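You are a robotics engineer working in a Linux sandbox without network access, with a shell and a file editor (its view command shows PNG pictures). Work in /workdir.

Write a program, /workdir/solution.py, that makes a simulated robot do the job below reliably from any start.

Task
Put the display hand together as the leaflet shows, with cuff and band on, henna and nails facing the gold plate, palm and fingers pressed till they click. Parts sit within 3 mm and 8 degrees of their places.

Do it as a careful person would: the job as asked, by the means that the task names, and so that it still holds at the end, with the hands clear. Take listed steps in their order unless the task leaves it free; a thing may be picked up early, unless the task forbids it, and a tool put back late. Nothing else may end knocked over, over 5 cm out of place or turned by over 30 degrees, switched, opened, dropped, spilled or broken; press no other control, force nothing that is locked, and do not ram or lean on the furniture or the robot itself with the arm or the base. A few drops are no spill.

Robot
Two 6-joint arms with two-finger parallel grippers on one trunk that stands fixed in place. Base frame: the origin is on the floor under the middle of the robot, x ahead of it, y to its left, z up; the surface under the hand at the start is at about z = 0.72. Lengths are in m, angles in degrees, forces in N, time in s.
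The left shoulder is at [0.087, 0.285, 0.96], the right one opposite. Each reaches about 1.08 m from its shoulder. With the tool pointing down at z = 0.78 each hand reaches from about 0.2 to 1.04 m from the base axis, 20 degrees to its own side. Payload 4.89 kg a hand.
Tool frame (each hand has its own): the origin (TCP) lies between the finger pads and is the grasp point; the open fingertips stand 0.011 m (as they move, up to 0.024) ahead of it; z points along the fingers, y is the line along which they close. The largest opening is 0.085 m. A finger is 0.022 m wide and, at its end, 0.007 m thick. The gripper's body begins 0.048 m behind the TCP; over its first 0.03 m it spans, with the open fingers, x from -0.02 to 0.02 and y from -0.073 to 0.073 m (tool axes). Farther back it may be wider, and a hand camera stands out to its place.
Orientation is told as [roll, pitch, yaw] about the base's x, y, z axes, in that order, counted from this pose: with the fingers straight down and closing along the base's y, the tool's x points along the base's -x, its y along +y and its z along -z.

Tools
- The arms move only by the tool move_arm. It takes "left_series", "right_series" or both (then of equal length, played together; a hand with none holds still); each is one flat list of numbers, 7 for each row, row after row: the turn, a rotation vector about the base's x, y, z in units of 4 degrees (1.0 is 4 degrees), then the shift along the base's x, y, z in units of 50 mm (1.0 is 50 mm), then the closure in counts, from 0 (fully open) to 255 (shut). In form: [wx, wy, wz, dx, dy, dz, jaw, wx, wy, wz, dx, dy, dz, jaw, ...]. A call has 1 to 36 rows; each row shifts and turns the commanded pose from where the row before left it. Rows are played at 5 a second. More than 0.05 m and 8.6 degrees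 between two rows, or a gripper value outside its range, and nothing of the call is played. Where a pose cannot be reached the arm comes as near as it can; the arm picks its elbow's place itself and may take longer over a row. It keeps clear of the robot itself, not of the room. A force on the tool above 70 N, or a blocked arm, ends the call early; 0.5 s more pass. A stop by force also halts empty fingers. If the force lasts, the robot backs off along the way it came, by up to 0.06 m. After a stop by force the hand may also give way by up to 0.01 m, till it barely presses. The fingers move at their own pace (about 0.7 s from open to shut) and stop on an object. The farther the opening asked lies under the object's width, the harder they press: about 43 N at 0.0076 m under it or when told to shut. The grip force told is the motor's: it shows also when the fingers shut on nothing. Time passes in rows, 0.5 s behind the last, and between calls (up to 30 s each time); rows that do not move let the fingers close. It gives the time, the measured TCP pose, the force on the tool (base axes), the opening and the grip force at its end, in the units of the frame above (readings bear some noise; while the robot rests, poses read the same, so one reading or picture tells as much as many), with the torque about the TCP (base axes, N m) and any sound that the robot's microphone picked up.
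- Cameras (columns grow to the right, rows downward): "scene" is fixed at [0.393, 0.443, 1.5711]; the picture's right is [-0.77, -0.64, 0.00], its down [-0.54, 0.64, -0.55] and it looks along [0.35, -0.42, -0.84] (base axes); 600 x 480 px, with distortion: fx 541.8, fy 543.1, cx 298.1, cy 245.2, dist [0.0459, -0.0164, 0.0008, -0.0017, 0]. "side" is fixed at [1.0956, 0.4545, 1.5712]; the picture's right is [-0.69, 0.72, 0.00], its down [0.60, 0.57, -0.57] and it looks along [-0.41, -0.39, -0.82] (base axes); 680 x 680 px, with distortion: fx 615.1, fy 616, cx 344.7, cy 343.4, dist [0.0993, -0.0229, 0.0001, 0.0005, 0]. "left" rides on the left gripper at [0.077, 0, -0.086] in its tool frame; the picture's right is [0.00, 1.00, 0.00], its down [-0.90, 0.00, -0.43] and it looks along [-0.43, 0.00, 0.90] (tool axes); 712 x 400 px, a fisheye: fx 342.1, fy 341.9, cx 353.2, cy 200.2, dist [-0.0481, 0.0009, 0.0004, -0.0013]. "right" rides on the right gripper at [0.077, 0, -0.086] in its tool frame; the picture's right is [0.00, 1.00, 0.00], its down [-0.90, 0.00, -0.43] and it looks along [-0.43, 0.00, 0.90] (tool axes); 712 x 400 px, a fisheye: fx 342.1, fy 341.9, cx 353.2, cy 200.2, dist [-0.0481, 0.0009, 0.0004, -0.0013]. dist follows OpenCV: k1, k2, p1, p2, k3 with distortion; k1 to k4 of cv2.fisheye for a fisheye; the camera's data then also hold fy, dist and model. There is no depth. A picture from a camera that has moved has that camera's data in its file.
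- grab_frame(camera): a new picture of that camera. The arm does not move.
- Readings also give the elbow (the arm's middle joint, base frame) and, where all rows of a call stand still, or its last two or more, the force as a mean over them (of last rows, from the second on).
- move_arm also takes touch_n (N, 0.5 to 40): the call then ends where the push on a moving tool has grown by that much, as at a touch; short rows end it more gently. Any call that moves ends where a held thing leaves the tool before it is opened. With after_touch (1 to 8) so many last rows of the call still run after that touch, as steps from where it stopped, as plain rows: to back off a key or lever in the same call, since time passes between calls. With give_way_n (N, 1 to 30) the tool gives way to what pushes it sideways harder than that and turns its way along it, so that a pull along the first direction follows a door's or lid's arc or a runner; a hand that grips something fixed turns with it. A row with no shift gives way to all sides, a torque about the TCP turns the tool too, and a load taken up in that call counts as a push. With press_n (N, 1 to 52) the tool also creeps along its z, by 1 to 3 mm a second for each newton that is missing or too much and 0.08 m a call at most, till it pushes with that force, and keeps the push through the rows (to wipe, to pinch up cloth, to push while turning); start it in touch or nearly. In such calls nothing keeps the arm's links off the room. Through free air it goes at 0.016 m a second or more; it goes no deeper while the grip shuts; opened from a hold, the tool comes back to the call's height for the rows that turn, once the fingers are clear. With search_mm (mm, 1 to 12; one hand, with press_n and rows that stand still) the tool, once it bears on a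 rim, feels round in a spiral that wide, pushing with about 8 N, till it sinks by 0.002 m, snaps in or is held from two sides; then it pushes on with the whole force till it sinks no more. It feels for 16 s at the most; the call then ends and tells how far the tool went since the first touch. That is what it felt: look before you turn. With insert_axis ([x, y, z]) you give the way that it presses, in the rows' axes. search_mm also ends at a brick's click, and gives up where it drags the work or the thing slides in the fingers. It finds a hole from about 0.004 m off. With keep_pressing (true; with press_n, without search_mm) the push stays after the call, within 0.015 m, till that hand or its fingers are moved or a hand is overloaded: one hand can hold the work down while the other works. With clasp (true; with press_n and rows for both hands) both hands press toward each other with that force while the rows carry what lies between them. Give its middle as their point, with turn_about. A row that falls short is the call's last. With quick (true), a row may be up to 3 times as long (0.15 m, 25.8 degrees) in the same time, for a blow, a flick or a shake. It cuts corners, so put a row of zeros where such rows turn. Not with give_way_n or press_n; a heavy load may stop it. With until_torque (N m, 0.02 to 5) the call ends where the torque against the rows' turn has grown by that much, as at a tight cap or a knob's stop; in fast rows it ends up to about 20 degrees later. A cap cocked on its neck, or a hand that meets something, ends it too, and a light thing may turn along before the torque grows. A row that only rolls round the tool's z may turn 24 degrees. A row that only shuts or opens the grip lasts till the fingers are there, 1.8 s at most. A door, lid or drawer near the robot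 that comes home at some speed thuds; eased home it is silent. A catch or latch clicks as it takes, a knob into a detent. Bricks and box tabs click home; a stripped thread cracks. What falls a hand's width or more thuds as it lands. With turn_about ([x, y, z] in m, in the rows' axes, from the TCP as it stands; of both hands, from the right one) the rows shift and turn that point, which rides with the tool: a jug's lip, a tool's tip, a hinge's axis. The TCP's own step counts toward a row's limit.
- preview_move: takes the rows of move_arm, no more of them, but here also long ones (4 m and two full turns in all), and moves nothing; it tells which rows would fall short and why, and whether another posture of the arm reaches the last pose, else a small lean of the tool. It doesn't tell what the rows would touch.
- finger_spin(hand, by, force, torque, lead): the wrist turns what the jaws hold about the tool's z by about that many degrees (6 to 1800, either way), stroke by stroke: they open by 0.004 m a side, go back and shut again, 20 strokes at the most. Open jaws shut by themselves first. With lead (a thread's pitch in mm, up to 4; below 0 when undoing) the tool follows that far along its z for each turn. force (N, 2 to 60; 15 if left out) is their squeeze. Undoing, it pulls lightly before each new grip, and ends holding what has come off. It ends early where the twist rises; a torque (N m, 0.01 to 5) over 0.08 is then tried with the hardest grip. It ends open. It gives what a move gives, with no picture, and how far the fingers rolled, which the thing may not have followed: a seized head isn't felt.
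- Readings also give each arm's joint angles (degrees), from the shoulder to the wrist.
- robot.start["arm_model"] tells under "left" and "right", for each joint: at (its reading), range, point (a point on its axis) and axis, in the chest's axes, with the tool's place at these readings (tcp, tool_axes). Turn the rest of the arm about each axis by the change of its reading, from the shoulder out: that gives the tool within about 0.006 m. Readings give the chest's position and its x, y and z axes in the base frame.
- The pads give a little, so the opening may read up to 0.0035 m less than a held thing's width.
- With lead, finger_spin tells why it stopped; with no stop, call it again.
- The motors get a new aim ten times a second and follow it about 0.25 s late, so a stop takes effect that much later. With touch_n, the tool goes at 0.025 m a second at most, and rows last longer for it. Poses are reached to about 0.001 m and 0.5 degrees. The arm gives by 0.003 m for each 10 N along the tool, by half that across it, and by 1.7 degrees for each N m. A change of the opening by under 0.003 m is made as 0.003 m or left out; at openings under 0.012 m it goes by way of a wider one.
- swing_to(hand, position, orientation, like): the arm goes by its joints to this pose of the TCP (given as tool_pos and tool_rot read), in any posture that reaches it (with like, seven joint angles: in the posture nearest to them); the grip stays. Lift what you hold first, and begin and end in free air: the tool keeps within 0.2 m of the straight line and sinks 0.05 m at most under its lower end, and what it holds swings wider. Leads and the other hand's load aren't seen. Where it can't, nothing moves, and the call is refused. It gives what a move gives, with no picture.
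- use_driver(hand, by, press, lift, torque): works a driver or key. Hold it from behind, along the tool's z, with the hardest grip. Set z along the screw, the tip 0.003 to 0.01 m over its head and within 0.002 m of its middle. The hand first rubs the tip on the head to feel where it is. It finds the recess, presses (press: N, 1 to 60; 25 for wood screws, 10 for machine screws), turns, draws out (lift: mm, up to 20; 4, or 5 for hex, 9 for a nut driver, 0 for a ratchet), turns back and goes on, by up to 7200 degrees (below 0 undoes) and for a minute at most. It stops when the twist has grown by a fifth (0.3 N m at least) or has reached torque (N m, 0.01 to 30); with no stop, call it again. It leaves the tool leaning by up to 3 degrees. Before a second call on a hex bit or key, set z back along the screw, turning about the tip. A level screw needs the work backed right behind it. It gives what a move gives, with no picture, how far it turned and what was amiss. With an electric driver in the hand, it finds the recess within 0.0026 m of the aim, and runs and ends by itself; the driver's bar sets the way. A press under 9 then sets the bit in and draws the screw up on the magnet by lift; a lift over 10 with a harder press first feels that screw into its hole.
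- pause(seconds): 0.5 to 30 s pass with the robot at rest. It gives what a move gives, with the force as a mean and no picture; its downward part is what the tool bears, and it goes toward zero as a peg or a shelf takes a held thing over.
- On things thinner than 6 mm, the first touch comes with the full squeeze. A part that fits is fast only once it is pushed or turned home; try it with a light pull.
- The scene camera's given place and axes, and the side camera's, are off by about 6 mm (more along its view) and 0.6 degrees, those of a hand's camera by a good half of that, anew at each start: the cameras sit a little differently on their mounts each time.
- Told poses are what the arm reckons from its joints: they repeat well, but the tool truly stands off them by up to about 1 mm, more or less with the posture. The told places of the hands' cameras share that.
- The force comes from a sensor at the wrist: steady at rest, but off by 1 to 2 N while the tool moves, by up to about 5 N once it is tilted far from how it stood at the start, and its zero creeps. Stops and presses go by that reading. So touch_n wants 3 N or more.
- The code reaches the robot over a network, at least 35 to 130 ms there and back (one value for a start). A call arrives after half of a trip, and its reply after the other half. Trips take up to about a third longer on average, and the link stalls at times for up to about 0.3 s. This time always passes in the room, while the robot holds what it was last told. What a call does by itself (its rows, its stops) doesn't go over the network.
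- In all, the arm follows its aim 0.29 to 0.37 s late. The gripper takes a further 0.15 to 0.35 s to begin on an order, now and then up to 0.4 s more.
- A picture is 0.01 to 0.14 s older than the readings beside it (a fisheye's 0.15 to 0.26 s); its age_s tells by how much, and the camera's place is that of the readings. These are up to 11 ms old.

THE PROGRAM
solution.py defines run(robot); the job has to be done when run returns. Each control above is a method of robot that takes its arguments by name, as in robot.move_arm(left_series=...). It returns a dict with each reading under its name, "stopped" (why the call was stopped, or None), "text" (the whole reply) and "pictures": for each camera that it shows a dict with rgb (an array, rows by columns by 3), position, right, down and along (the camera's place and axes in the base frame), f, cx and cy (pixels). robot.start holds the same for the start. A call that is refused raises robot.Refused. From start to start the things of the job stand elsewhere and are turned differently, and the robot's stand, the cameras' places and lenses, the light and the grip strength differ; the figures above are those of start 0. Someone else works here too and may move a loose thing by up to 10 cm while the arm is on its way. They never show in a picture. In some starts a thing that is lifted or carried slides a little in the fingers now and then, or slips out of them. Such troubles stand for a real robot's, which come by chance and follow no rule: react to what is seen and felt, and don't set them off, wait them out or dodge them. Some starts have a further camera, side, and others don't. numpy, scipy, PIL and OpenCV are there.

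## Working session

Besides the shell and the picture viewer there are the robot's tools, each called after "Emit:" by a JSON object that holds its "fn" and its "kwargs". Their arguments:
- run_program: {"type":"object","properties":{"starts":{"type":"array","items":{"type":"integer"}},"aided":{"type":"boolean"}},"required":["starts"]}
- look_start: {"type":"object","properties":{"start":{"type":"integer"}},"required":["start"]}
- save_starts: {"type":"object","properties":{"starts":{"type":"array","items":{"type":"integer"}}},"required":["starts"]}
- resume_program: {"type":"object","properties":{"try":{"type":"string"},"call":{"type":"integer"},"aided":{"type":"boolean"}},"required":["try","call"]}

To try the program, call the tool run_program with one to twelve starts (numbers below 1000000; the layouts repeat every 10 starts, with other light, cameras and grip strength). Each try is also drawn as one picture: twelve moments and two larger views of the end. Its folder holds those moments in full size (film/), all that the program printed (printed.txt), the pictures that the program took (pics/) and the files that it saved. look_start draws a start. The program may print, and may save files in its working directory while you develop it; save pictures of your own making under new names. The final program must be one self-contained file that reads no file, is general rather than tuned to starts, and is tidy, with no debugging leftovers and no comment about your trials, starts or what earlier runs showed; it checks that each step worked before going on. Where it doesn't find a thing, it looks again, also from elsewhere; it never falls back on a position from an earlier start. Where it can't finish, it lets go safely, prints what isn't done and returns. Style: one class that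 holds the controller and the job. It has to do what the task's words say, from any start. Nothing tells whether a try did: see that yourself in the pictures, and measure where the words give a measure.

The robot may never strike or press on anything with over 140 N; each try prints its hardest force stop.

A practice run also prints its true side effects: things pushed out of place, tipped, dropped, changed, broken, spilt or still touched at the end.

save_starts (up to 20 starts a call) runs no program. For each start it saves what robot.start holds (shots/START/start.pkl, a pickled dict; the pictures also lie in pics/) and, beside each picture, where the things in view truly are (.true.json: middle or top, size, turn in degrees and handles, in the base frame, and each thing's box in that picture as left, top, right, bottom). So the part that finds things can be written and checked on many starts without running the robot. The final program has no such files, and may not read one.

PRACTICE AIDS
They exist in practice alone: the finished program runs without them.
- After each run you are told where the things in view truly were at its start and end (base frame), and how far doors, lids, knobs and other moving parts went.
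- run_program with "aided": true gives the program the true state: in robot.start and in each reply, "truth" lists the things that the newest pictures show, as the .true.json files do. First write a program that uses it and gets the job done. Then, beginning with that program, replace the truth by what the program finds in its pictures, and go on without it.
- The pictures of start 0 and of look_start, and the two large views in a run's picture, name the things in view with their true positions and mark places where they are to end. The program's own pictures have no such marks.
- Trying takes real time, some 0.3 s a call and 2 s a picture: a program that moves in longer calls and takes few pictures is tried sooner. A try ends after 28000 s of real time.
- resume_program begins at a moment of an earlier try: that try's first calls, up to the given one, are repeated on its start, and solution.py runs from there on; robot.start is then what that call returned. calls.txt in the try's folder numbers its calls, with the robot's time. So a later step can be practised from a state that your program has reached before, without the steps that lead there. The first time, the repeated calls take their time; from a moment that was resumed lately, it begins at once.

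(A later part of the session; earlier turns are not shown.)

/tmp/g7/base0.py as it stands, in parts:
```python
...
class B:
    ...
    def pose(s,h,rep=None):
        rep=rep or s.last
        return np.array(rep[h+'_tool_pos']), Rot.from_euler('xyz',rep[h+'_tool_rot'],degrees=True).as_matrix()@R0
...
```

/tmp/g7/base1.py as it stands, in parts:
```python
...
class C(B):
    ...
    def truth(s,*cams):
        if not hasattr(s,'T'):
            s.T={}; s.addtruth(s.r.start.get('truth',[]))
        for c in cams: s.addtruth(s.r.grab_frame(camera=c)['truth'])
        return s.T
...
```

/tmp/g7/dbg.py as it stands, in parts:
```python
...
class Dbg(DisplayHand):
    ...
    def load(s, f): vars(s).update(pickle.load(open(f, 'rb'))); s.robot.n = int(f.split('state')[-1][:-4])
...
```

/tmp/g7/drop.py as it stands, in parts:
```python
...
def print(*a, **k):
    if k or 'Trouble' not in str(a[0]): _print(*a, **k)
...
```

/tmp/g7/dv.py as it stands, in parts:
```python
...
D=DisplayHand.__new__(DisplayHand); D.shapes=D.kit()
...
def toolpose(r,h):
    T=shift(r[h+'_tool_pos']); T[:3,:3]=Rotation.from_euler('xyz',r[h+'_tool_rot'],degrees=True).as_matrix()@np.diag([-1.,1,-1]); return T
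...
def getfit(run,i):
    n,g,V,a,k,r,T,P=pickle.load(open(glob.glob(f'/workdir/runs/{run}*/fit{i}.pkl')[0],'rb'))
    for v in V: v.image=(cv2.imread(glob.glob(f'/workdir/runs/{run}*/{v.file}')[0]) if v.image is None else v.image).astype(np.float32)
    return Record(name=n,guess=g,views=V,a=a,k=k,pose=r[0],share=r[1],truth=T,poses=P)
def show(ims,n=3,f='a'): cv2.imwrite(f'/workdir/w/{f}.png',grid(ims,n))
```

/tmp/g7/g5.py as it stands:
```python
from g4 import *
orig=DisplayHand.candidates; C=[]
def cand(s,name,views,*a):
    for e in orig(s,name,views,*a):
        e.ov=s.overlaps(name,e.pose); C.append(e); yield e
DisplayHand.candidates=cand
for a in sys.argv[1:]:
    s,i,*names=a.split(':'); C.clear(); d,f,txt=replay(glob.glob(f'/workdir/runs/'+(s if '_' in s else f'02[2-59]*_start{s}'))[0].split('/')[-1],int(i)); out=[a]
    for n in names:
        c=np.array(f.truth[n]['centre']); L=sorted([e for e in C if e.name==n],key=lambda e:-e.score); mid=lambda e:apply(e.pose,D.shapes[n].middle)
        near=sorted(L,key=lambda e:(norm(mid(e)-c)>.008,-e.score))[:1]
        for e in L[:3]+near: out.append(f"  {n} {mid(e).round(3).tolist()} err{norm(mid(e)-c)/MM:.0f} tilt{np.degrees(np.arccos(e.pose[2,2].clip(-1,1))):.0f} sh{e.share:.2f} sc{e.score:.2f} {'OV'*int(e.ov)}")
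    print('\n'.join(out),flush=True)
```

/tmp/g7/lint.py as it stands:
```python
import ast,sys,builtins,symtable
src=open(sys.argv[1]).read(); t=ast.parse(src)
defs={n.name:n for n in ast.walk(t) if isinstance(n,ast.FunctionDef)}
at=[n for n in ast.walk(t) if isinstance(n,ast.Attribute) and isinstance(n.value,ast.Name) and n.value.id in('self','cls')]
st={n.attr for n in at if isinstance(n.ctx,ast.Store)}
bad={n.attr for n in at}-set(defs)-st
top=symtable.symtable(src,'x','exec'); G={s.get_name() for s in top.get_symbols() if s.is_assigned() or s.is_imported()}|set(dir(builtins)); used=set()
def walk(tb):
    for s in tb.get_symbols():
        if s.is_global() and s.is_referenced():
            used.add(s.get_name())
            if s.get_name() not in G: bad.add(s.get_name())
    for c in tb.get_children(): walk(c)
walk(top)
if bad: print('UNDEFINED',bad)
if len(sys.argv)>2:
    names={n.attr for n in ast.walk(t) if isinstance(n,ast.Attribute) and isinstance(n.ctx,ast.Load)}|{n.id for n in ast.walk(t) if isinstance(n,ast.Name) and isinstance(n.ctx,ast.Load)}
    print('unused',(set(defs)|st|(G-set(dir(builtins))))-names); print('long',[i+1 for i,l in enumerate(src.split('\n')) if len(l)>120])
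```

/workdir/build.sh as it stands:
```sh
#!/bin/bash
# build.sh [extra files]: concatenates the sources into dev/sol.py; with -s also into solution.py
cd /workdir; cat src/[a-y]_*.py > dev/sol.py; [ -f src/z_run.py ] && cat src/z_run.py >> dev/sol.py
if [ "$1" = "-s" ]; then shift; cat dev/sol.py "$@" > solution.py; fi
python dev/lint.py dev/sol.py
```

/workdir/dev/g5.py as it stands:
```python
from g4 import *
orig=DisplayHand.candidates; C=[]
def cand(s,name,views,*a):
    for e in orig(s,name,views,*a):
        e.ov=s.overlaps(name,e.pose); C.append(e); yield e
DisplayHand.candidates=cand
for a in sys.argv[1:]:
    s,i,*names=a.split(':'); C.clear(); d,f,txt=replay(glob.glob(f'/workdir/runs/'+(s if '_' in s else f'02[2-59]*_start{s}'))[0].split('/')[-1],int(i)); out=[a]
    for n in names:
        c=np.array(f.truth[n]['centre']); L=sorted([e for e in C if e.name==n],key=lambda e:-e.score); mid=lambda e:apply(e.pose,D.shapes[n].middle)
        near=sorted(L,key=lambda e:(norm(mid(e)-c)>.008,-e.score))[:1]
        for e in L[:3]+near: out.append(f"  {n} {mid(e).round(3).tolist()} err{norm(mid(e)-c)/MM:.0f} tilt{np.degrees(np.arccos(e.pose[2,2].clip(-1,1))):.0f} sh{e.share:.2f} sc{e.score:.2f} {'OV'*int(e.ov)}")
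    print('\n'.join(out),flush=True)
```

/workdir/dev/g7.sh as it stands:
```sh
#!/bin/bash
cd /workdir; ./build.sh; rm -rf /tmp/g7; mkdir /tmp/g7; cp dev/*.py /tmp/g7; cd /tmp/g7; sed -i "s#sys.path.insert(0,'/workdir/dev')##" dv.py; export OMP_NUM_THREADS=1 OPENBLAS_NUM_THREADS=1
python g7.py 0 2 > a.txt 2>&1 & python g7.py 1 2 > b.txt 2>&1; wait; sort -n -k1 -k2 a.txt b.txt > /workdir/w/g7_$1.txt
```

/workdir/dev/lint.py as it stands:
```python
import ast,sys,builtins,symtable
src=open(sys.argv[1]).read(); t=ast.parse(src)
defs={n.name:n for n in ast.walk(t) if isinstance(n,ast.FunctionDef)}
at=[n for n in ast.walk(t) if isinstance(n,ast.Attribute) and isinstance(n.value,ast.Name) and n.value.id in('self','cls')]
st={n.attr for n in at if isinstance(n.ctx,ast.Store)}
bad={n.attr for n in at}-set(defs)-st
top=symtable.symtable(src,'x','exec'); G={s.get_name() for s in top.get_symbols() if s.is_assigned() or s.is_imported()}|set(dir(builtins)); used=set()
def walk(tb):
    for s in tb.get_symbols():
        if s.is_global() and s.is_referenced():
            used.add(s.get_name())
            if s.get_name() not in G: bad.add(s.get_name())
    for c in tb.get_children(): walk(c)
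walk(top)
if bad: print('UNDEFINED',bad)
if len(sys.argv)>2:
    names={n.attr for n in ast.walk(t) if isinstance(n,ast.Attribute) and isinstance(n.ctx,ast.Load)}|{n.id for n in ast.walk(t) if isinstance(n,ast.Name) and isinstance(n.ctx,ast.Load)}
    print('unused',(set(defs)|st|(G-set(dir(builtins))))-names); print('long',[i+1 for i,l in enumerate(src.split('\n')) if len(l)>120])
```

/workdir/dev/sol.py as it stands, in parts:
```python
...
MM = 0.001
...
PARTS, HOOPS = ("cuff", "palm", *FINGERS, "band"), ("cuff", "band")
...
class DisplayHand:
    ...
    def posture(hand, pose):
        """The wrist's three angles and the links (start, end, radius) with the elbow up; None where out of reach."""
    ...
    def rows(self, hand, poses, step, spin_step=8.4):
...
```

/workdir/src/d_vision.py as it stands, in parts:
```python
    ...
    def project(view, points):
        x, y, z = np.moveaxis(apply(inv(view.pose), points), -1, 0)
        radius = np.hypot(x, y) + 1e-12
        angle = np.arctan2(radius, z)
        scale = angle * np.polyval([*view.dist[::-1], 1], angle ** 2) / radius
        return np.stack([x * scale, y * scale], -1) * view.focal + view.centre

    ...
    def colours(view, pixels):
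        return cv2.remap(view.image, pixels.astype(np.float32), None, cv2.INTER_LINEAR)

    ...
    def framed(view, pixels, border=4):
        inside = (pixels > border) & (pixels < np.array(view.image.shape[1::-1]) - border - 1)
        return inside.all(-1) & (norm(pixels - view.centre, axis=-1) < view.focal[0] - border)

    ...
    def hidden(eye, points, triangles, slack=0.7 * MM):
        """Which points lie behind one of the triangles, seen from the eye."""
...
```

View /workdir/w/a.png

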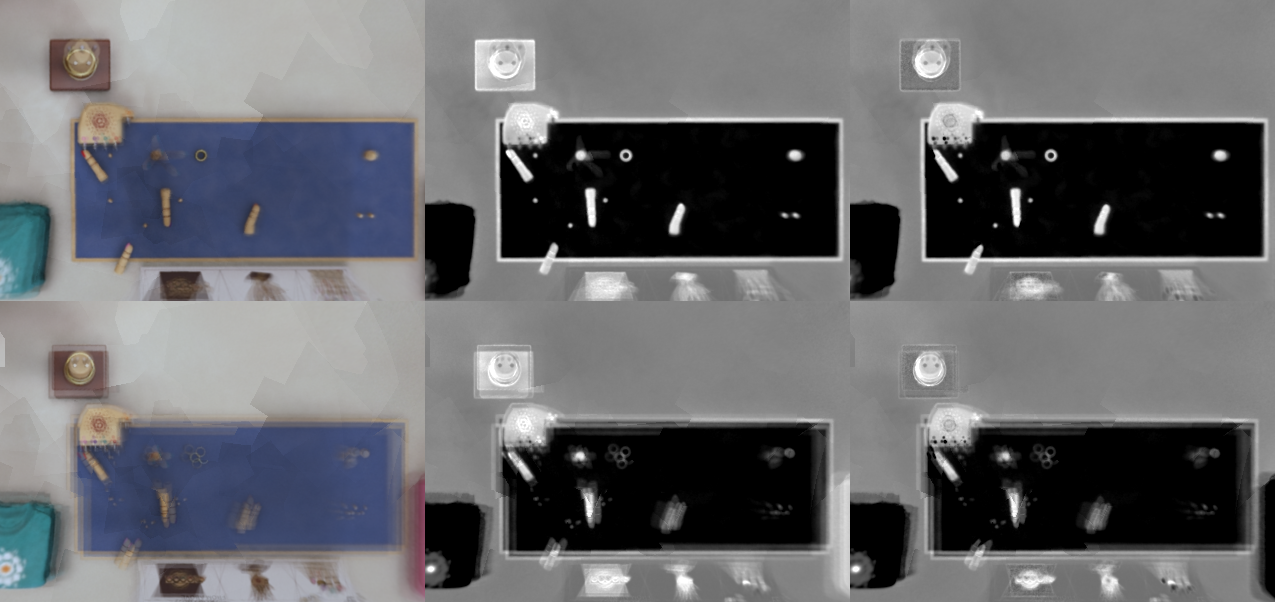

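```bash
cd /workdir; (nohup dev/g7.sh blond > /tmp/g7.log 2>&1 &); sleep 5; grep -E " f(10[0-9]|11[0-2]) " runs/029_start65/log.txt | cut -c1-150 | grep -v -E "register|found (ring|little|band)"; echo; grep -E " f(14[6-9]|15[0-9]|16[0-2]) " runs/029_start71/log.txt | cut -c1-150| grep -v -E "register|found (little|band)"; echo; grep -E " f(8[4-9]|9[0-9]|10[0-2]) " runs/029_start68/log.txt | cut -c1-150| grep -v -E "register|found (ring|little|band|middle)"
```

```text
885 f100 confirm middle err[-0.1  0.  -0.2] yaw 101.5/102 tilt 0.1/0 0.7039
891 f100 hold middle 0.0149 [ 0.3 -0.7  0.7]
894 f100 DROP middle right 0.6742 [0.47 0.27 1.07]
895 f100 TROUBLE the middle slipped out of the right hand
944 f101 stand stand err[ 0.5  0.8 -0.3] yaw -179.7/-180 tilt 0.0/0 0.6844
944 f101 found middle err[ 0.6 -0.1  0.4] yaw 9.6/10 tilt 91.8/92 0.919 1.371
952 f102 watch palm err[-0.3  0.5 -0.3] yaw -179.8/-180 tilt 0.0/0 0.6014 [-0.1   0.29 -0.  ]
952 f105 seated middle err[-97.3 210.9 169.5] yaw 142.3/10 tilt 0.0/92 0.1349 0.6507 [ 2.75 -5.68 -0.  ] [  0.  -0. -38.]
960 f106 confirm middle err[ 0.3 -0.6  0.4] yaw 9.4/10 tilt 92.1/92 0.8301
964 f108 confirm middle err[ 0.4 -0.5  0.8] yaw 9.4/10 tilt 92.2/92 0.8099
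970 f108 hold middle 0.0235 [5.9 1.7 0.8]
970 f108 TROUBLE the left hand has no proper hold of the middle
1021 f109 stand stand err[ 0.7  0.8 -0.3] yaw -179.7/-180 tilt 0.0/0 0.7293
1021 f109 found middle err[0.8 0.9 0.2] yaw 10.4/10 tilt 92.2/92 0.9061 1.343
1029 f110 watch palm err[-0.4  0.6 -0.3] yaw -179.9/-180 tilt 0.0/0 0.6038 [-0.41  0.29 -0.  ]

1119 f147 confirm ring err[-1.   0.2  0.9] yaw 9.8/20 tilt 92.9/92 0.7657
1125 f147 hold ring 0.0175 [ 1.3 -0.9 -0.3]
1135 f148 refit ring err[-0.6 -0.5  0.4] yaw 149.8/136 tilt 33.9/34 [0.71 0.71 0.71 0.71 0.71 0.66 0.27] [ 2.1  -0.15  0.18]
1135 f148 nail ring 0.9443 -10
1139 f149 nail ring 0.9482 -0.5
1146 f149 hold ring 0.0148 [-2.5 -1.7  2.2]
1152 f149 DROP ring right 0.5614 [0.47 0.17 1.  ]
1153 f149 TROUBLE the ring slipped out of the right hand
1203 f150 stand stand err[ 0.6  1.6 -0.3] yaw 180.0/-180 tilt 0.0/0 0.6699
1203 f150 found ring err[0.4 1.3 1.1] yaw -126.2/-123 tilt 90.7/92 0.9606 1.365
1211 f151 watch palm err[ 0.6  0.7 -0.3] yaw 179.8/180 tilt 0.0/0 0.5637 [ 0.63 -0.26 -0.  ]
1211 f154 seated ring err[-54.2 139.2 166. ] yaw 179.8/-123 tilt 0.0/92 0.09769 0.05662 [ 3.92 -1.56 -0.46] [-0.  0.  0.]
1220 f155 confirm ring err[-0.4  0.4  0.8] yaw -124.2/-123 tilt 92.0/92 0.8156
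1224 f157 confirm ring err[-0.2  0.4  0.4] yaw -123.2/-123 tilt 92.3/92 0.7908
1229 f157 TROUBLE something is in the way over the ring
1278 f158 stand stand err[ 0.5  1.4 -0.3] yaw 180.0/-180 tilt 0.0/0 0.7014
1278 f158 found ring err[0.3 1.2 1.5] yaw -124.8/-123 tilt 91.4/92 0.9548 1.347
1286 f159 watch palm err[ 0.5  0.5 -0.3] yaw 179.7/180 tilt 0.0/0 0.5564 [ 0.58 -0.19 -0.  ]
1286 f162 seated ring err[-54.  138.7 164.9] yaw 179.8/-123 tilt 0.0/92 0.1299 0.05169 [ 4.18 -1.98 -1.62] [-0.  0. -0.]

698 f84 watch palm err[-0.8 -0.1 -0.1] yaw 180.0/-180 tilt 0.0/0 0.6038 [-0.07 -0.05  0.  ]
698 f87 seated thumb err[ 0.  0. -1.] yaw 179.0/179 tilt 0.3/0 0.6533 0.967 [0.33 0.07 0.85] [-0.34  0.   -0.63]
703 f87 push [0.8 0.2 4.8] [0.29 0.7  2.68] None
704 f87 push [2.  0.2 8.6] [0.39 0.8  2.48] None
705 f87 push [ 2.3  0.2 11.7] [0.89 0.8  2.38] None
706 f87 push [ 3.3  0.5 15.2] [1.89 0.4  1.68] None
707 f87 push [-1.5 -2.1 19.3] [0.09 0.2  1.18] snap
716 f88 watch palm err[-0.8  0.1 -0.1] yaw -180.0/-180 tilt 0.0/0 0.587 [ 0.07  0.14 -0.  ]
716 f91 seated thumb err[ 0.1  0.1 -1.2] yaw -179.8/180 tilt 0.3/0 0.6881 0.9594 [ 0.36 -0.16 -0.35] [-0.34 -0.    0.47]
717 f91 STATE
717 f91 STEP ('index',) 1393 1442
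725 f92 confirm index err[-0.2 -0.2  0.5] yaw -6.5/-7 tilt 91.8/92 0.6857
729 f94 confirm index err[-0.2  0.2  0.6] yaw -6.3/-7 tilt 91.6/92 0.7416
734 f94 TROUBLE something is in the way over the index
785 f95 stand stand err[ 0.1 -0.4 -0.3] yaw 179.8/180 tilt 0.0/0 0.7364
785 f95 found index err[ 0.3 -0.8  0.8] yaw -6.3/-7 tilt 92.0/92 0.7284 1.102
793 f96 watch palm err[-0.6  0.  -0.1] yaw -179.7/-180 tilt 0.0/0 0.5319 [-0.14  0.85 -0.  ]
793 f99 seated index err[ 62.5 154.2 177.7] yaw 180.0/-7 tilt 0.0/92 0.1296 0 [1.85 4.02 5.42] [-0. -0. -0.]
801 f100 confirm index err[-0.2 -0.   0.5] yaw -6.1/-7 tilt 91.9/92 0.6737
805 f102 confirm index err[-0.3  0.2  0.6] yaw -6.5/-7 tilt 91.7/92 0.7545
810 f102 TROUBLE something is in the way over the index
```

```bash
cd /workdir/dev; cat > g9.py <<'EOF'
from dv import *
ims=[]
for run,i in (('029_start65',108),('029_start71',157),('029_start68',94)):
    f=getfit(run,i); v=f.views[-1]; ims.append(v.image[...,::-1].clip(0,255).astype(np.uint8)[:,130:580])
show(ims,3)
EOF
python g9.py
```

```text
(no output)
```

View /workdir/w/a.png

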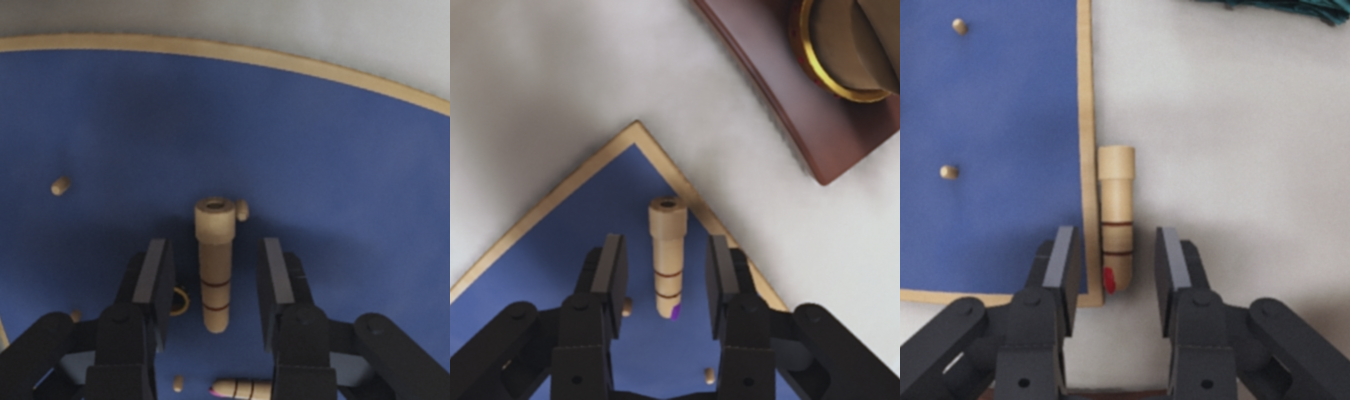

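```bash
cd /workdir/dev; python - <<'EOF'
from dv import *
f=getfit('029_start71',157)
for k,t in f.truth.items():
    if k not in PARTS: print(k,t)
EOF
sed -n 1225,1231p ../runs/029_start71/calls.txt | cut -c1-400; ls ../runs/029_start71 | grep -v -E "^(fit|view|state)"; cat sim.py | head -70; cat g6.py
```

```text
stand {'name': 'wrist stand', 'centre': [0.461, 0.269, 0.759], 'size': [0.12, 0.1, 0.078], 'yaw': -180.0, 'tilt': 0, 'foot_top_z': [0.72, 0.798]}
leaflet {'name': 'crank leaflet', 'centre': [0.573, 0.341, 0.483], 'size': [0.42, 0.193, 0.265], 'yaw': 180.0, 'tilt': 0, 'foot_top_z': [0.35, 0.615]}
pile {'name': 'teal pile', 'centre': [0.321, -0.088, 0.77], 'size': [0.163, 0.178, 0.02], 'yaw': 0.0, 'tilt': 0, 'foot_top_z': [0.76, 0.78]}
t-shirt {'name': 'folded baby t-shirt', 'centre': [0.321, -0.085, 0.73], 'size': [0.163, 0.178, 0.02], 'yaw': -1.0, 'tilt': 0, 'foot_top_z': [0.718, 0.742]}
board {'name': 'blue felt board', 'centre': [0.79, 0.02, 0.731], 'size': [0.7, 0.29, 0.022], 'yaw': 180.0, 'tilt': 0, 'foot_top_z': [0.72, 0.742]}
basket {'name': 'pink washing basket', 'centre': [1.26, -0.085, 0.75], 'size': [0.195, 0.26, 0.06], 'yaw': 0.0, 'tilt': 0, 'foot_top_z': [0.72, 0.78]}
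1225 2224.6 s move_arm
1226 2225.9 s move_arm
1227 2227.1 s move_arm
1228 2228.5 s move_arm
1229 2231.0 s move_arm
1230 2233.1 s pause
1231 2236.6 s move_arm
calls.txt
film
film.png
log.txt
pics
printed.txt
solution.py
"""Kinematic dry run of the planner on the surveyed layouts."""
from dv import *
from plan import plan
class Sim(DisplayHand):
    def init(s,verbose):
        s.robot=Record(Refused=KeyError); s.verbose=verbose; s.fitted={}; s.board.home=s.board.pose; s.T={h:frame((.6,y,1.08),-Z,-X) for h,y in zip(HANDS,(.4,-.2))}; s.W=dict.fromkeys(HANDS,WIDE); s.reading={'stopped':None}; s.out=[]; s.sync(); s.nrows=0; s.closure=dict.fromkeys(HANDS,0.)
    def sync(s):
        for h in HANDS:
            p=s.posture(h,s.T[h])
            if p: s.reading[h+'_joint angles']=[0,p.wrist[0],0,0,0,*p.wrist[1:]]
            else: s.out.append('!nopost-'+h)
    def tool(s,h): return s.T[h].copy()
    def width(s,h): return s.W[h]
    def force(s,h): return np.zeros(3)
    def call(s,*a,**k): pass
    def play(s,h,rows,**g):
        for r in rows: s.T[h]=shift(np.array(r[3:6])*.05)@turn(np.array(r[:3])*4,s.T[h][:3,3])@s.T[h]
        s.nrows+=len(rows); s.sync(); return True
    def allowed(s,h,p): return True
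    def grip(s,h,o): s.W[h]=min(o,WIDE); s.clicked|=bool(o==0 and s.pressing)
    pressing=False
    def press_home(s,n): s.pressing=True; super().press_home(n); s.pressing=False
    def take_hold(s,h,n,pose,w): s.W[h]=w; s.held[h]=Record(name=n,pose=inv(s.T[h])@pose,width=w)
    def look(s,h): return Record(pose=s.T[h]@s.mounts[h],screens=np.zeros((0,3,3)))
    def confirm(s,n,v): pass
    def face_plate(s,v): return True
    def fit(s,sh,g,*a,**k): return g,1
    rolled=()
    def face_nail(s,n,p,v):
        if n not in s.rolled and n not in ('thumb','middle'): s.rolled=(*s.rolled,n); p=p@turn(s.chance.uniform(-180,180)*Z)
        return p,1
    def survey(s,v=None): pass
    def first_look(s): pass
    def find_on_seat(s,n): return norm((s.poses[n]-s.seat(n)[1])[:3,3])<.01 and super().find_on_seat(n)
    def side_views(s,*a):
        V=super().side_views(*a); ang=np.degrees(np.arccos(unit(V[0].pose[:2,2])@unit(V[1].pose[:2,2])))
        if ang<48: s.out.append(f'!angle{ang:.0f}')
        return V
    def set_down(s,h,g): n=s.held[h].name; P=g@s.held[h].pose; super().set_down(h,g); s.poses[n]=g=P; s.out.append(f'@{g[0,3]:.2f},{g[1,3]:.2f}')
    def strokes(s,h,n): s.cur=n; return super().strokes(h,n)
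    def drag(s,h,pose,way): s.out.append(f'{h[0]}drag-{s.cur}{(way[:2]/MM).round()}lean{np.degrees(np.arccos(-pose[2,2])):.0f}'); super().drag(h,pose,way); s.poses[s.cur]=shift(way)@s.poses[s.cur]
    def pull_board(s):
        super().pull_board(); M=shift(-(0.042 - norm((s.board.pose - s.board.home)[:3, 3]))*heading(-27)); s.out.append('PULL')
        for n in s.poses:
            if s.off_board(s.middle(n))<0: s.poses[n]=M@s.poses[n]
        s.pegs=[M@p for p in s.pegs]; s.board.pose=M@s.board.pose
    def pick(s,n,g): s.out.append(f'{g.hand[0]}:{n}({np.degrees(np.arccos(-g.pose[2,2].clip(-1,1))):.0f},{g.gap/MM:.0f})'); super().pick(n,g)
    shove=None
    def mount(s,n):
        if s.shove and s.shove[0]==n: s.withdraw(); s.poses['stand']=shift(s.shove[1])@s.poses['stand']@turn(s.shove[2]*Z); s.out.append(f'SHOVE-{n}{(s.shove[1][:2]/MM).round()}{s.shove[2]:.0f}'); s.shove=None
        super().mount(n)
    def log(s,*a):
        if a[0]=='TROUBLE': s.out.append('!!'+str(a[1])); s.verbose and __import__('traceback').print_exc(limit=-4)
import sol; sol.TRIES=2; sol.print=lambda *a:0
def why(d,h,pose,w,but):
    out={}
    for n in [*d.poses,'clutter','pegs']:
        if n in but: continue
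        b=d.clutter if n=='clutter' else d.balls(np.vstack([apply(p,d.shapes['peg'].skin) for p in d.pegs])) if n=='pegs' else d.balls(apply(d.poses[n],d.shapes[n].skin))
        g=d.room(h,pose,w,b)
        if g<.004: out[n]=(round(g/MM,1),round(d.box_gap(pose,d.gripper_boxes(w),b)/MM,1))
    return {k:tuple(map(float,v)) for k,v in out.items()}
if __name__=='__main__':
  for k in map(int,sys.argv[1:]):
    d,S,T=pickle.load(open(f'/tmp/sv{k%10}.pkl','rb')); d.__class__=Sim; d.shapes=D.shapes; d.init(len(sys.argv)==2); d.chance=np.random.default_rng(k); t0=time.time()
    if k>=1000: d.shove=(PARTS[d.chance.integers(0,5)],.1*heading(d.chance.uniform(-25,205)),d.chance.uniform(-20,20))
    elif k>=10:
        for n in ('stand',*PARTS):
            if n in ('band','middle') or d.chance.random()<.5: continue
            for _ in range(30):
"""Kinematic check: parts dropped around the stand."""
from sim import *
import signal
def load(k):
    d=pickle.load(open(f'/tmp/rp{k}.pkl','rb')); F=d.fitted; home=d.board.home; d.__class__=Sim; d.shapes=D.shapes; d.init(False); d.fitted=F; d.board.home=home; d.held=dict.fromkeys(HANDS); d.clicked=False; d.tries=0
    for h in HANDS: d.T[h]=MIRROR[h]@frame((0.42,0.5,1.05),-Z,-X)@MIRROR[h]
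    d.sync(); return d
def go(d,n):
    t=time.time()
    try: d.take(n); ok='ok'
    except RuntimeError as e: ok='FAIL '+str(e)
    return f"{ok} {time.time()-t:.0f}s {' '.join(d.out)}"
if __name__=='__main__':
  for a in sys.argv[1:]:
    if ':' in a:
        k,n=a.split(':'); d=load(k)
        if n=='middle': d.poses[n]=shift((.497,.24,.74))@turn(171*Z)
        print(a,go(d,n),flush=True); continue
    rng=np.random.default_rng(int(a)); n=PARTS[rng.integers(1,8)]; d=load('47_56'); d.chance=rng; S=d.poses['stand']
    for m in PARTS[:PARTS.index(n)]:
        d.poses.pop(m,None); d.fitted[m]=inv(S)@d.seat(m)[1]
    if n=='palm': d.fitted.pop('palm'); 
    if n!='thumb': d.poses.pop('thumb',None)
    d.poses.pop(n,None); balls=d.things(); tree=cKDTree(balls[:,:3])
    while True:
        spot=np.array([*(BENCH+rng.normal(size=2)*(.06,.06)*(1.5 if n=='palm' else 1)+(0,-.04)),0]); rest=list(d.rests(n))[rng.integers(0,2) if n in('palm','thumb') else 0][0]
        P=shift(spot+d.level(n,spot)*Z)@turn(rng.uniform(0,360)*Z)@rest; sk=apply(P,d.shapes[n].skin); dist,i=tree.query(sk[sk[:,2]>sk[:,2].min()+.004])
        if np.ptp(d.level(n,sk))==0 and (dist-balls[i,3]).min()>.003 and not d.overlaps(n,P) and sk[:,0].min()>.24 and sk[:,1].max()<.44: break
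    d.poses[n]=P; print(a,n,(spot[:2]-BENCH).round(2).tolist(),'base'*int(d.over_base(spot)),go(d,n),flush=True)
```

```bash
cd /workdir/dev; cat > g10.py <<'EOF'
from dv import *
for s in (0,3,7):
    d,S,T=pickle.load(open(f'/tmp/sv{s}.pkl','rb')); rows=[]
    print(s,'board',d.board.pose[:2,3]/MM,d.board.half/MM)
    for v in S['left']+S['right']:
        ys=np.arange(.11,.2,.0002); P=np.array([[(x,y,.72) for y in ys] for x in np.arange(.66,.76,.004)])
        px=d.project(v,P)
        if not d.framed(v,px).all() or d.hidden(v.pose[:3,3],P[::5,::40].reshape(-1,3),v.screens).any(): continue
        c=np.median(d.colours(v,px),0); w=c[:,0]-c[:,2]; k=w.argmax()
        a=np.interp((w[k]+w[max(k-70,0)])/2,np.maximum.accumulate(w[:k]),ys[:k]); b=np.interp(-(w[k]+w[-1])/2,np.maximum.accumulate(-w[k:]),ys[k:])
        e=v.pose[:3,3]; rows.append(((.16-e[1])/(e[2]-.72),a/MM,b/MM))
    print(np.array(sorted(rows)).T)
EOF
python g10.py
```

```text
0 board [789.26  23.8 ] [351.87 147.37]
[[ -0.22  -0.11   0.29   0.33   0.37   0.37   0.59]
 [160.71 162.08 165.2  164.34 166.46 166.54 167.28]
 [169.41 169.94 172.86 172.59 174.16 173.85 175.37]]
3 board [790.  20.] [350. 144.]
[[ -0.22  -0.11   0.29   0.34   0.35   0.37   0.58]
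 [117.96 156.37 158.64 160.28 159.93 160.71 110.  ]
 [164.1  165.18 166.95 166.76 167.07 167.53 168.57]]
7 board [790.  20.] [350. 144.]
[[ -0.22  -0.11   0.3    0.34   0.35   0.37   0.58]
 [154.25 155.59 159.23 158.92 160.22 160.21 161.19]
 [163.09 164.51 168.88 167.79 169.8  169.45 174.24]]
```

```bash
cd /workdir; cat dev/res.sh; cat build.sh; cat > solution.py <<'EOF'
import numpy as np
def run(robot):
    r=robot.start
    K=['left_tool_pos','left_tool_rot','left_ft_force','left_moment','left_gripper_width','stopped']
    print([r.get(k) for k in K])
    jaw=float(np.interp(0.032,(0, 0.0089, 0.0185, 0.0318, 0.0522, 0.0725, 0.0851), (255, 230, 200, 160, 100, 40, 0)).round())
    r=robot.move_arm(left_series=[0,0,0,0,0,-0.035/9/.05,jaw]*9,touch_n=7)
    print([r.get(k) for k in K])
    for i in range(3):
        r=robot.move_arm(left_series=[0,0,0,0,0,-0.0015/.05,jaw]+[0,0,0,0,0,0,jaw]*2)
        print([r.get(k) for k in K])
    for c in ('left','scene'): robot.grab_frame(camera=c)
EOF
```

```text
#!/bin/bash
# res.sh RUN CALL "python statements": builds solution.py for resume_program
cd /workdir; cp runs/$1/state$2.pkl /workdir/w/state$2.pkl
printf 'def run(robot):\n    d=Dbg(Spy(robot)); d.load("/workdir/w/state%s.pkl")\n    %s\n' $2 "$3" > /tmp/x.py
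./build.sh -s dev/dbg.py /tmp/x.py
#!/bin/bash
# build.sh [extra files]: concatenates the sources into dev/sol.py; with -s also into solution.py
cd /workdir; cat src/[a-y]_*.py > dev/sol.py; [ -f src/z_run.py ] && cat src/z_run.py >> dev/sol.py
if [ "$1" = "-s" ]; then shift; cat dev/sol.py "$@" > solution.py; fi
python dev/lint.py dev/sol.py
```

Emit:
{"fn": "resume_program", "kwargs": {"try": "029_start71", "call": 1228}}

```text
start 71: the program ran to its end; ended at 2236 s after 6 calls; force stops 0; side effects: none; picture: runs/030_start71/film.png
truly, at the start (base frame, m): wrist stand middle [0.8, 0.127, 0.766], turned -9.0 degrees; jewelled cuff middle [0.968, 0.113, 0.735], turned 107.0 degrees; wedding band middle [1.04, 0.09, 0.741], turned 180.0 degrees; wooden palm middle [0.813, -0.06, 0.739], turned -164.0 degrees; wooden thumb middle [0.685, -0.075, 0.736], turned -85.0 degrees; wooden index finger middle [0.494, 0.102, 0.735], turned 28.0 degrees; wooden middle finger middle [0.61, 0.09, 0.768], turned 100.0 degrees; wooden ring finger middle [0.463, -0.068, 0.735], turned 20.0 degrees; wooden little finger middle [0.53, -0.054, 0.735], turned 22.0 degrees; display hand leaflet middle [0.79, -0.232, 0.853], turned 180.0 degrees; teal pile middle [0.321, -0.088, 0.77], turned 0.0 degrees; folded baby t-shirt middle [0.323, -0.081, 0.75], turned 1.0 degrees; folded baby t-shirt middle [0.321, -0.085, 0.73], turned -1.0 degrees
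truly, at the end (base frame, m): wrist stand middle [0.461, 0.269, 0.759], turned -180.0 degrees; jewelled cuff middle [0.462, 0.27, 0.748], turned -165.0 degrees; wedding band middle [0.635, 0.031, 0.731], turned -16.0 degrees; wooden palm middle [0.474, 0.269, 0.831], turned 180.0 degrees; wooden thumb middle [0.522, 0.269, 0.845], turned 180.0 degrees; wooden index finger middle [0.492, 0.269, 0.901], turned 178.0 degrees; wooden middle finger middle [0.472, 0.269, 0.905], turned 180.0 degrees; wooden ring finger middle [0.51, 0.129, 0.735], turned -123.0 degrees; wooden little finger middle [0.53, -0.054, 0.735], turned 22.0 degrees; folded baby t-shirt middle [0.323, -0.081, 0.75], turned 1.0 degrees; teal pile middle [0.321, -0.088, 0.77], turned 0.0 degrees; folded baby t-shirt middle [0.321, -0.085, 0.73], turned -1.0 degrees; blue felt board middle [0.79, 0.02, 0.731], turned 180.0 degrees; crank leaflet middle [0.573, 0.341, 0.483], turned 180.0 degrees
[[0.4867, 0.1469, 0.7886], [-0.2, 2.1, -38.2], [0.0, -0.8, -0.6], [0.12, -0.01, 0.01], 0.0319, None]
[[0.4901, 0.1459, 0.7584], [0.1, 1.5, -38.2], [-0.7, -0.3, -0.4], [0.06, -0.09, 0.0], 0.0319, None]
[[0.4912, 0.1455, 0.7582], [0.2, 1.3, -38.2], [0.2, 0.3, -0.4], [-0.02, 0.03, 0.0], 0.0319, None]
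[[0.488, 0.1499, 0.7694], [0.3, 1.1, -38.2], [0.9, -0.6, -0.9], [0.11, 0.11, -0.01], 0.0319, 'stopped in row 3 (left hand): the arm was blocked (forearm on something outside); the commanded pose is now the measured one']
[[0.4881, 0.1499, 0.7683], [0.3, 1.2, -38.2], [0.5, -0.5, -0.6], [0.1, 0.06, -0.01], 0.0319, None]
```

```bash
cd /workdir; ls runs/030_start71 runs/030_start71/pics runs/030_start71/film; cd dev; python - <<'EOF'
from dv import *
np.set_printoptions(precision=3)
T=toolpose({'left_tool_pos':[0.4867,0.1469,0.7584],'left_tool_rot':[-.2,2.1,-38.2]},'left')
p=D.posture('left',T); print(p.wrist); print(p.ends.reshape(-1,6),p.radii)
EOF
```

```text
runs/030_start71:
calls.txt
film
film.png
pics
printed.txt
solution.py

runs/030_start71/film:
00_0s.png
01_62s.png
02_137s.png
03_220s.png
04_373s.png
05_580s.png
06_803s.png
07_1052s.png
08_1307s.png
09_1613s.png
10_1985s.png
11_2236s.png

runs/030_start71/pics:
1299_left.json
1299_left.png
1300_scene.json
1300_scene.png
[  2.036  90.553 -20.63 ]
[[0.018 0.288 0.96  0.203 0.23  1.338]
 [0.199 0.219 1.338 0.245 0.362 1.338]
 [0.242 0.355 1.338 0.437 0.293 1.004]
 [0.444 0.314 1.004 0.399 0.172 1.004]
 [0.375 0.18  1.005 0.494 0.142 1.   ]
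 [0.495 0.142 1.025 0.493 0.143 0.95 ]] [0.065 0.065 0.048 0.048 0.048 0.045]
```

View /workdir/runs/030_start71/film.png

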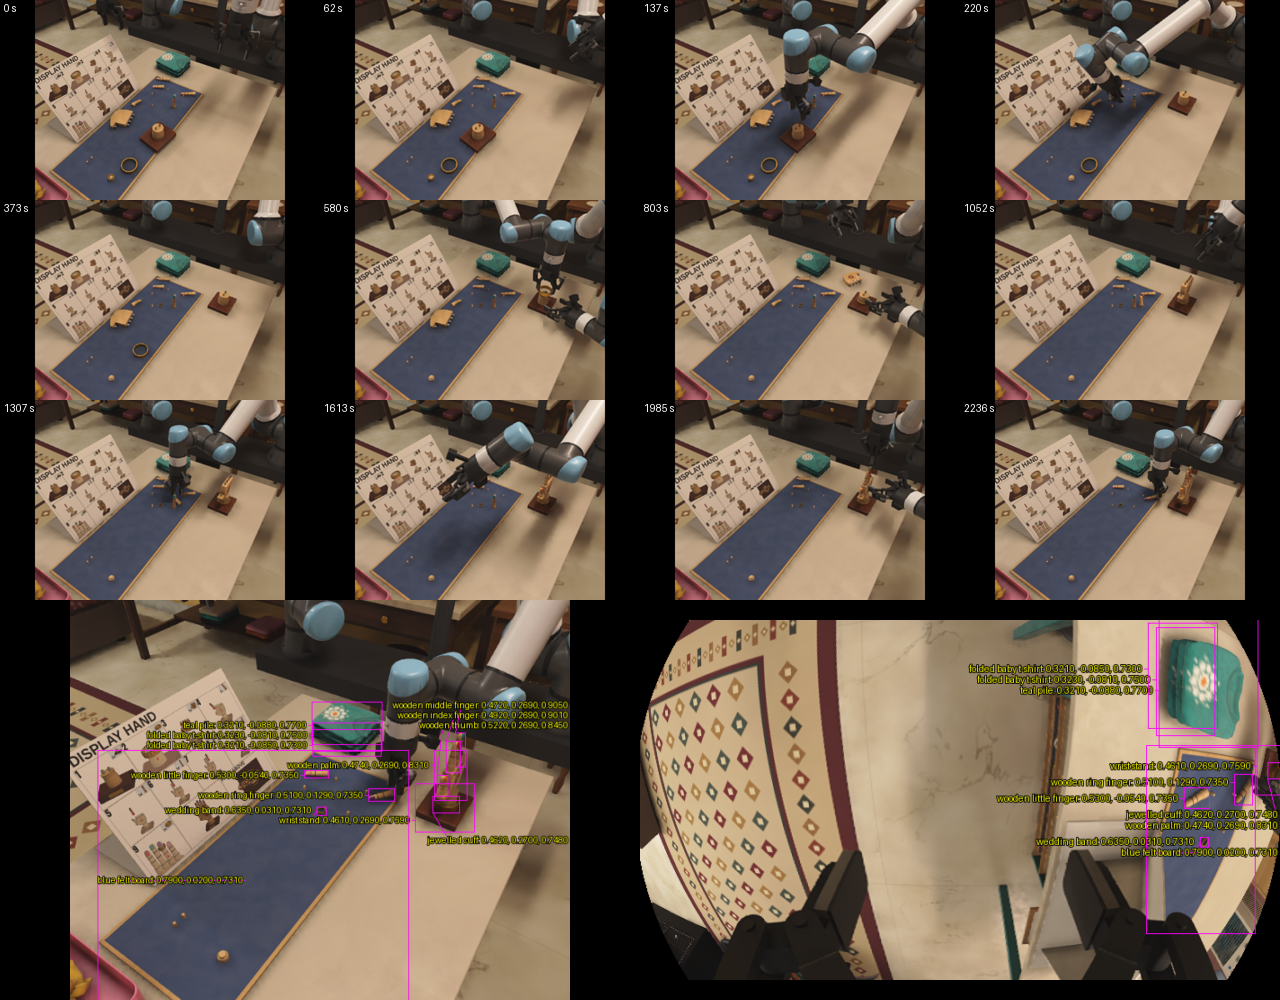

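```bash
cd /workdir; python - <<'EOF'
import cv2
a=cv2.imread('runs/030_start71/pics/1300_scene.png'); cv2.imwrite('w/a.png',cv2.resize(a[0:300,300:600],None,fx=2.5,fy=2.5,interpolation=cv2.INTER_CUBIC))
EOF
python - <<'EOF'
import pickle,json
s=pickle.load(open('/workdir/shots/0/start.pkl','rb')); print(json.dumps(s['arm_model']['left']))
EOF
cat /tmp/g7/a.txt /tmp/g7/b.txt
```

```text
{"at": [-11.17, 13.73, 0.0, 92.8, 106.53, 90.01, -11.21], "range": [[-170.0, 170.0], [-95.0, 112.0], [0.0, 0.0], [2.0, 164.0], [-66.0, 273.0], [-170.0, 170.0], [-175.0, 175.0]], "point": [[0.06, 0.42, 0.0], [0.0867, 0.2846, 0.0], [0.0867, 0.2846, 0.0], [0.1603, 0.4327, 0.4129], [0.529, 0.5054, 0.3013], [0.5536, 0.3808, 0.3013], [0.6517, 0.4002, 0.2013]], "axis": [[0.0, 0.0, -1.0], [-0.1937, 0.9811, 0.0], [0.0, 0.0, 0.0], [-0.1937, 0.9811, 0.0], [0.1937, -0.9811, 0.0], [0.9811, 0.1937, -0.0001], [0.0001, -0.0001, 1.0]], "slides": [false, false, false, false, false, false, false], "tcp": [0.6517, 0.4002, 0.0593], "tool_axes": [[-1.0, 0.0008, 0.0001], [0.0008, 1.0, 0.0001], [-0.0001, 0.0001, -1.0]]}
43 29 little e999 t-1/91 [0.55, -0.12, 0.73]
43 103 thumb e1 t69/79 [0.38, 0.13, 0.73]
44 146 middle e999 t-1/0 [0.5, 0.24, 0.78]
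44 156 middle e11 t8/0 [0.5, 0.24, 0.78]
44 185 middle e999 t-1/0 [0.5, 0.24, 0.78]
47 59 thumb e22 t0/89 [0.55, 0.24, 0.73]
47 136 thumb e999 t-1/89 [0.55, 0.24, 0.73]; (phantom little)
48 39 palm e10 t83/78 [0.48, 0.2, 0.75]
48 175 (phantom thumb); index e28 t0/92 [0.57, 0.28, 0.73]
51 183 (phantom band)
63 16 cuff e4 t7/172 [0.42, 0.12, 0.73]
63 38 palm e492 t90/90 [0.97, -0.02, 0.74]
64 109 index e39 t85/0 [0.5, 0.24, 0.78]
68 6 middle e999 t-1/0 [0.61, 0.09, 0.77]
68 142 band e340 t7/0 [0.7, 0.09, 0.73]
68 194 band e340 t10/0 [0.7, 0.09, 0.73]
68 205 band e341 t8/0 [0.7, 0.09, 0.73]
69 179 (phantom band)
71 220 band e175 t84/6 [0.49, 0.14, 0.75]
total 107
42 37 index e999 t-1/91 [0.55, 0.16, 0.73]
43 236 band e540 t10/0 [0.5, 0.23, 0.74]
44 97 middle e999 t-1/0 [0.5, 0.24, 0.78]
44 150 middle e999 t-1/0 [0.5, 0.24, 0.78]
44 181 band e2 t5/31 [0.55, 0.17, 0.73]
44 189 middle e8 t9/0 [0.5, 0.24, 0.78]; band e482 t0/90 [0.55, 0.17, 0.73]
47 64 thumb e999 t-1/89 [0.55, 0.24, 0.73]
48 119 (phantom thumb); index e999 t-1/92 [0.57, 0.28, 0.73]
48 144 (phantom thumb); index e28 t0/92 [0.57, 0.28, 0.73]
50 45 ERR the stand is not to be seen
52 30 palm e999 t-1/90 [0.24, 0.34, 0.73]
53 35 thumb e267 t69/89 [0.8, -0.04, 0.74]; little e267 t88/91 [0.55, -0.12, 0.73]
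63 32 palm e118 t89/90 [0.97, -0.02, 0.74]
63 189 (phantom band)
64 96 middle e999 t-1/0 [0.61, 0.09, 0.77]
64 210 (phantom band)
67 7 ERR the stand is not to be seen
68 122 band e340 t8/0 [0.7, 0.09, 0.73]
68 167 band e339 t9/0 [0.7, 0.09, 0.73]
68 199 band e340 t11/0 [0.7, 0.09, 0.73]
69 16 middle e999 t-1/0 [0.61, 0.09, 0.77]
71 225 band e179 t82/6 [0.49, 0.14, 0.75]
total 105
```

View /workdir/w/a.png

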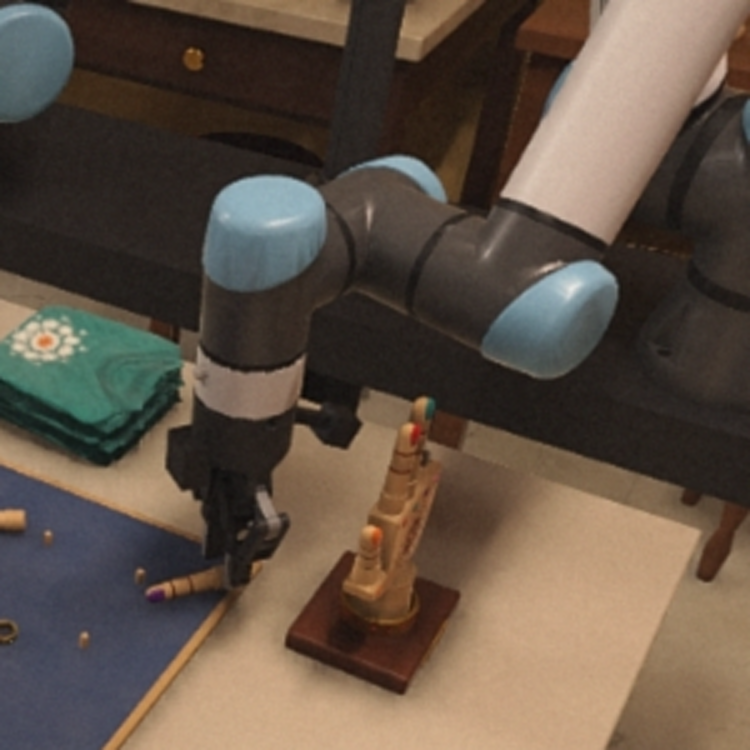

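```bash
cd /workdir/dev; export OMP_NUM_THREADS=1 OPENBLAS_NUM_THREADS=1; (python g5.py 68:6:middle 64:96:middle 69:16:middle > /tmp/o1 & python g5.py 53:35:thumb:little 43:29:little 42:37:index > /tmp/o2; wait); cat /tmp/o1 /tmp/o2; grep -E " f[4-9] " ../runs/029_start67/log.txt | cut -c1-150 | grep -v found; grep -E " f4[3-6] " ../runs/024_start50/log.txt | cut -c1-150 | grep -v found
```

```text
68:6:middle
  middle [0.601, 0.037, 0.737] err62 tilt87 sh0.74 sc1.14 
  middle [0.601, 0.037, 0.737] err62 tilt87 sh0.51 sc0.91 
  middle [0.486, -0.094, 0.736] err224 tilt84 sh0.51 sc0.85 
  middle [0.601, 0.037, 0.737] err62 tilt87 sh0.74 sc1.14 
64:96:middle
  middle [0.793, -0.021, 0.735] err215 tilt98 sh0.67 sc1.11 
  middle [0.792, -0.021, 0.735] err215 tilt73 sh0.51 sc0.95 
  middle [0.777, -0.022, 0.736] err203 tilt94 sh0.47 sc0.82 
  middle [0.793, -0.021, 0.735] err215 tilt98 sh0.67 sc1.11 
69:16:middle
  middle [0.69, 0.036, 0.735] err102 tilt97 sh0.73 sc1.15 
  middle [0.56, 0.129, 0.737] err71 tilt93 sh0.69 sc1.10 
  middle [0.562, 0.129, 0.736] err69 tilt89 sh0.54 sc0.94 
  middle [0.69, 0.036, 0.735] err102 tilt97 sh0.73 sc1.15 
53:35:thumb:little
  thumb [0.803, -0.036, 0.736] err1 tilt90 sh0.83 sc1.24 
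  thumb [0.803, -0.036, 0.736] err1 tilt112 sh0.73 sc1.15 
  thumb [0.803, -0.036, 0.736] err1 tilt91 sh0.66 sc1.04 
  thumb [0.803, -0.036, 0.736] err1 tilt90 sh0.83 sc1.24 
  little [0.804, -0.036, 0.735] err267 tilt92 sh0.84 sc1.26 
  little [0.488, 0.072, 0.735] err197 tilt93 sh0.68 sc1.09 
  little [0.632, -0.013, 0.737] err131 tilt91 sh0.63 sc1.03 
  little [0.804, -0.036, 0.735] err267 tilt92 sh0.84 sc1.26 
43:29:little
  little [0.804, -0.036, 0.735] err267 tilt92 sh0.86 sc1.29 
  little [0.633, -0.027, 0.735] err122 tilt106 sh0.60 sc1.01 
  little [0.632, -0.013, 0.735] err132 tilt92 sh0.60 sc1.01 
  little [0.804, -0.036, 0.735] err267 tilt92 sh0.86 sc1.29 
42:37:index
  index [0.572, 0.038, 0.737] err120 tilt91 sh0.80 sc1.23 
  index [0.488, -0.062, 0.735] err228 tilt88 sh0.66 sc1.06 
  index [0.57, -0.088, 0.736] err246 tilt77 sh0.58 sc0.97 
  index [0.572, 0.038, 0.737] err120 tilt91 sh0.80 sc1.23 
73 f5 confirm stand err[ 0.5 -0.5  0. ] yaw -82.3/-82 tilt 0.6/0 0.6421
79 f5 hold stand 0.0464 [0.6 1.2 2. ]
84 f5 set_down stand [ 0.64 -0.8  29.92]
91 f6 confirm stand err[ 2.1  5.2 30. ] yaw -176.4/-177 tilt 2.0/0 0.2284
91 f6 TROUBLE the stand is not where it was
128 f7 stand stand err[ 3.6 -1.7 29.2] yaw -177.6/-177 tilt 0.0/0 0.2944
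128 f7 TROUBLE the stand is not to be seen
165 f8 stand stand err[-3.2 -0.5 29.2] yaw -177.5/-177 tilt 0.0/0 0.3188
170 f9 confirm stand err[ 0.3  0.5 -0.6] yaw -177.3/-177 tilt 0.3/0 0.6719
643 f43 stand stand err[ 0.6  1.7 -0.3] yaw -179.7/-180 tilt 0.0/0 0.6769
647 f43 drag [-1.11 -0.02 -0.32] [37.59 13.68 -0.  ] [-0.6 -0.3  1.8]
649 f43 dragged [35.49 13.18 -0.42] [-8.1 -0.7 14.4]
684 f44 stand stand err[ 0.9  1.5 -0.3] yaw -179.7/-180 tilt 0.0/0 0.6596
684 f44 TROUBLE the palm stays out of reach
721 f45 stand stand err[ 0.8  1.4 -0.3] yaw -179.9/-180 tilt 0.0/0 0.645
725 f45 drag [ 0.21  1.23 -0.99] [34.47  6.08 -0.  ] [-0.6 -0.3  0.5]
727 f45 dragged [33.71  7.03 -0.99] [-6.6  0.5 14.7]
762 f46 stand stand err[ 0.6  1.  -0.3] yaw -179.6/-180 tilt 0.0/0 0.6628
766 f46 drag [ 0.45  0.6  -0.51] [25.  0. -0.] [-0.8 -0.2  1.4]
768 f46 dragged [23.95  0.9  -0.41] [-9.3  2.5 12.5]
```

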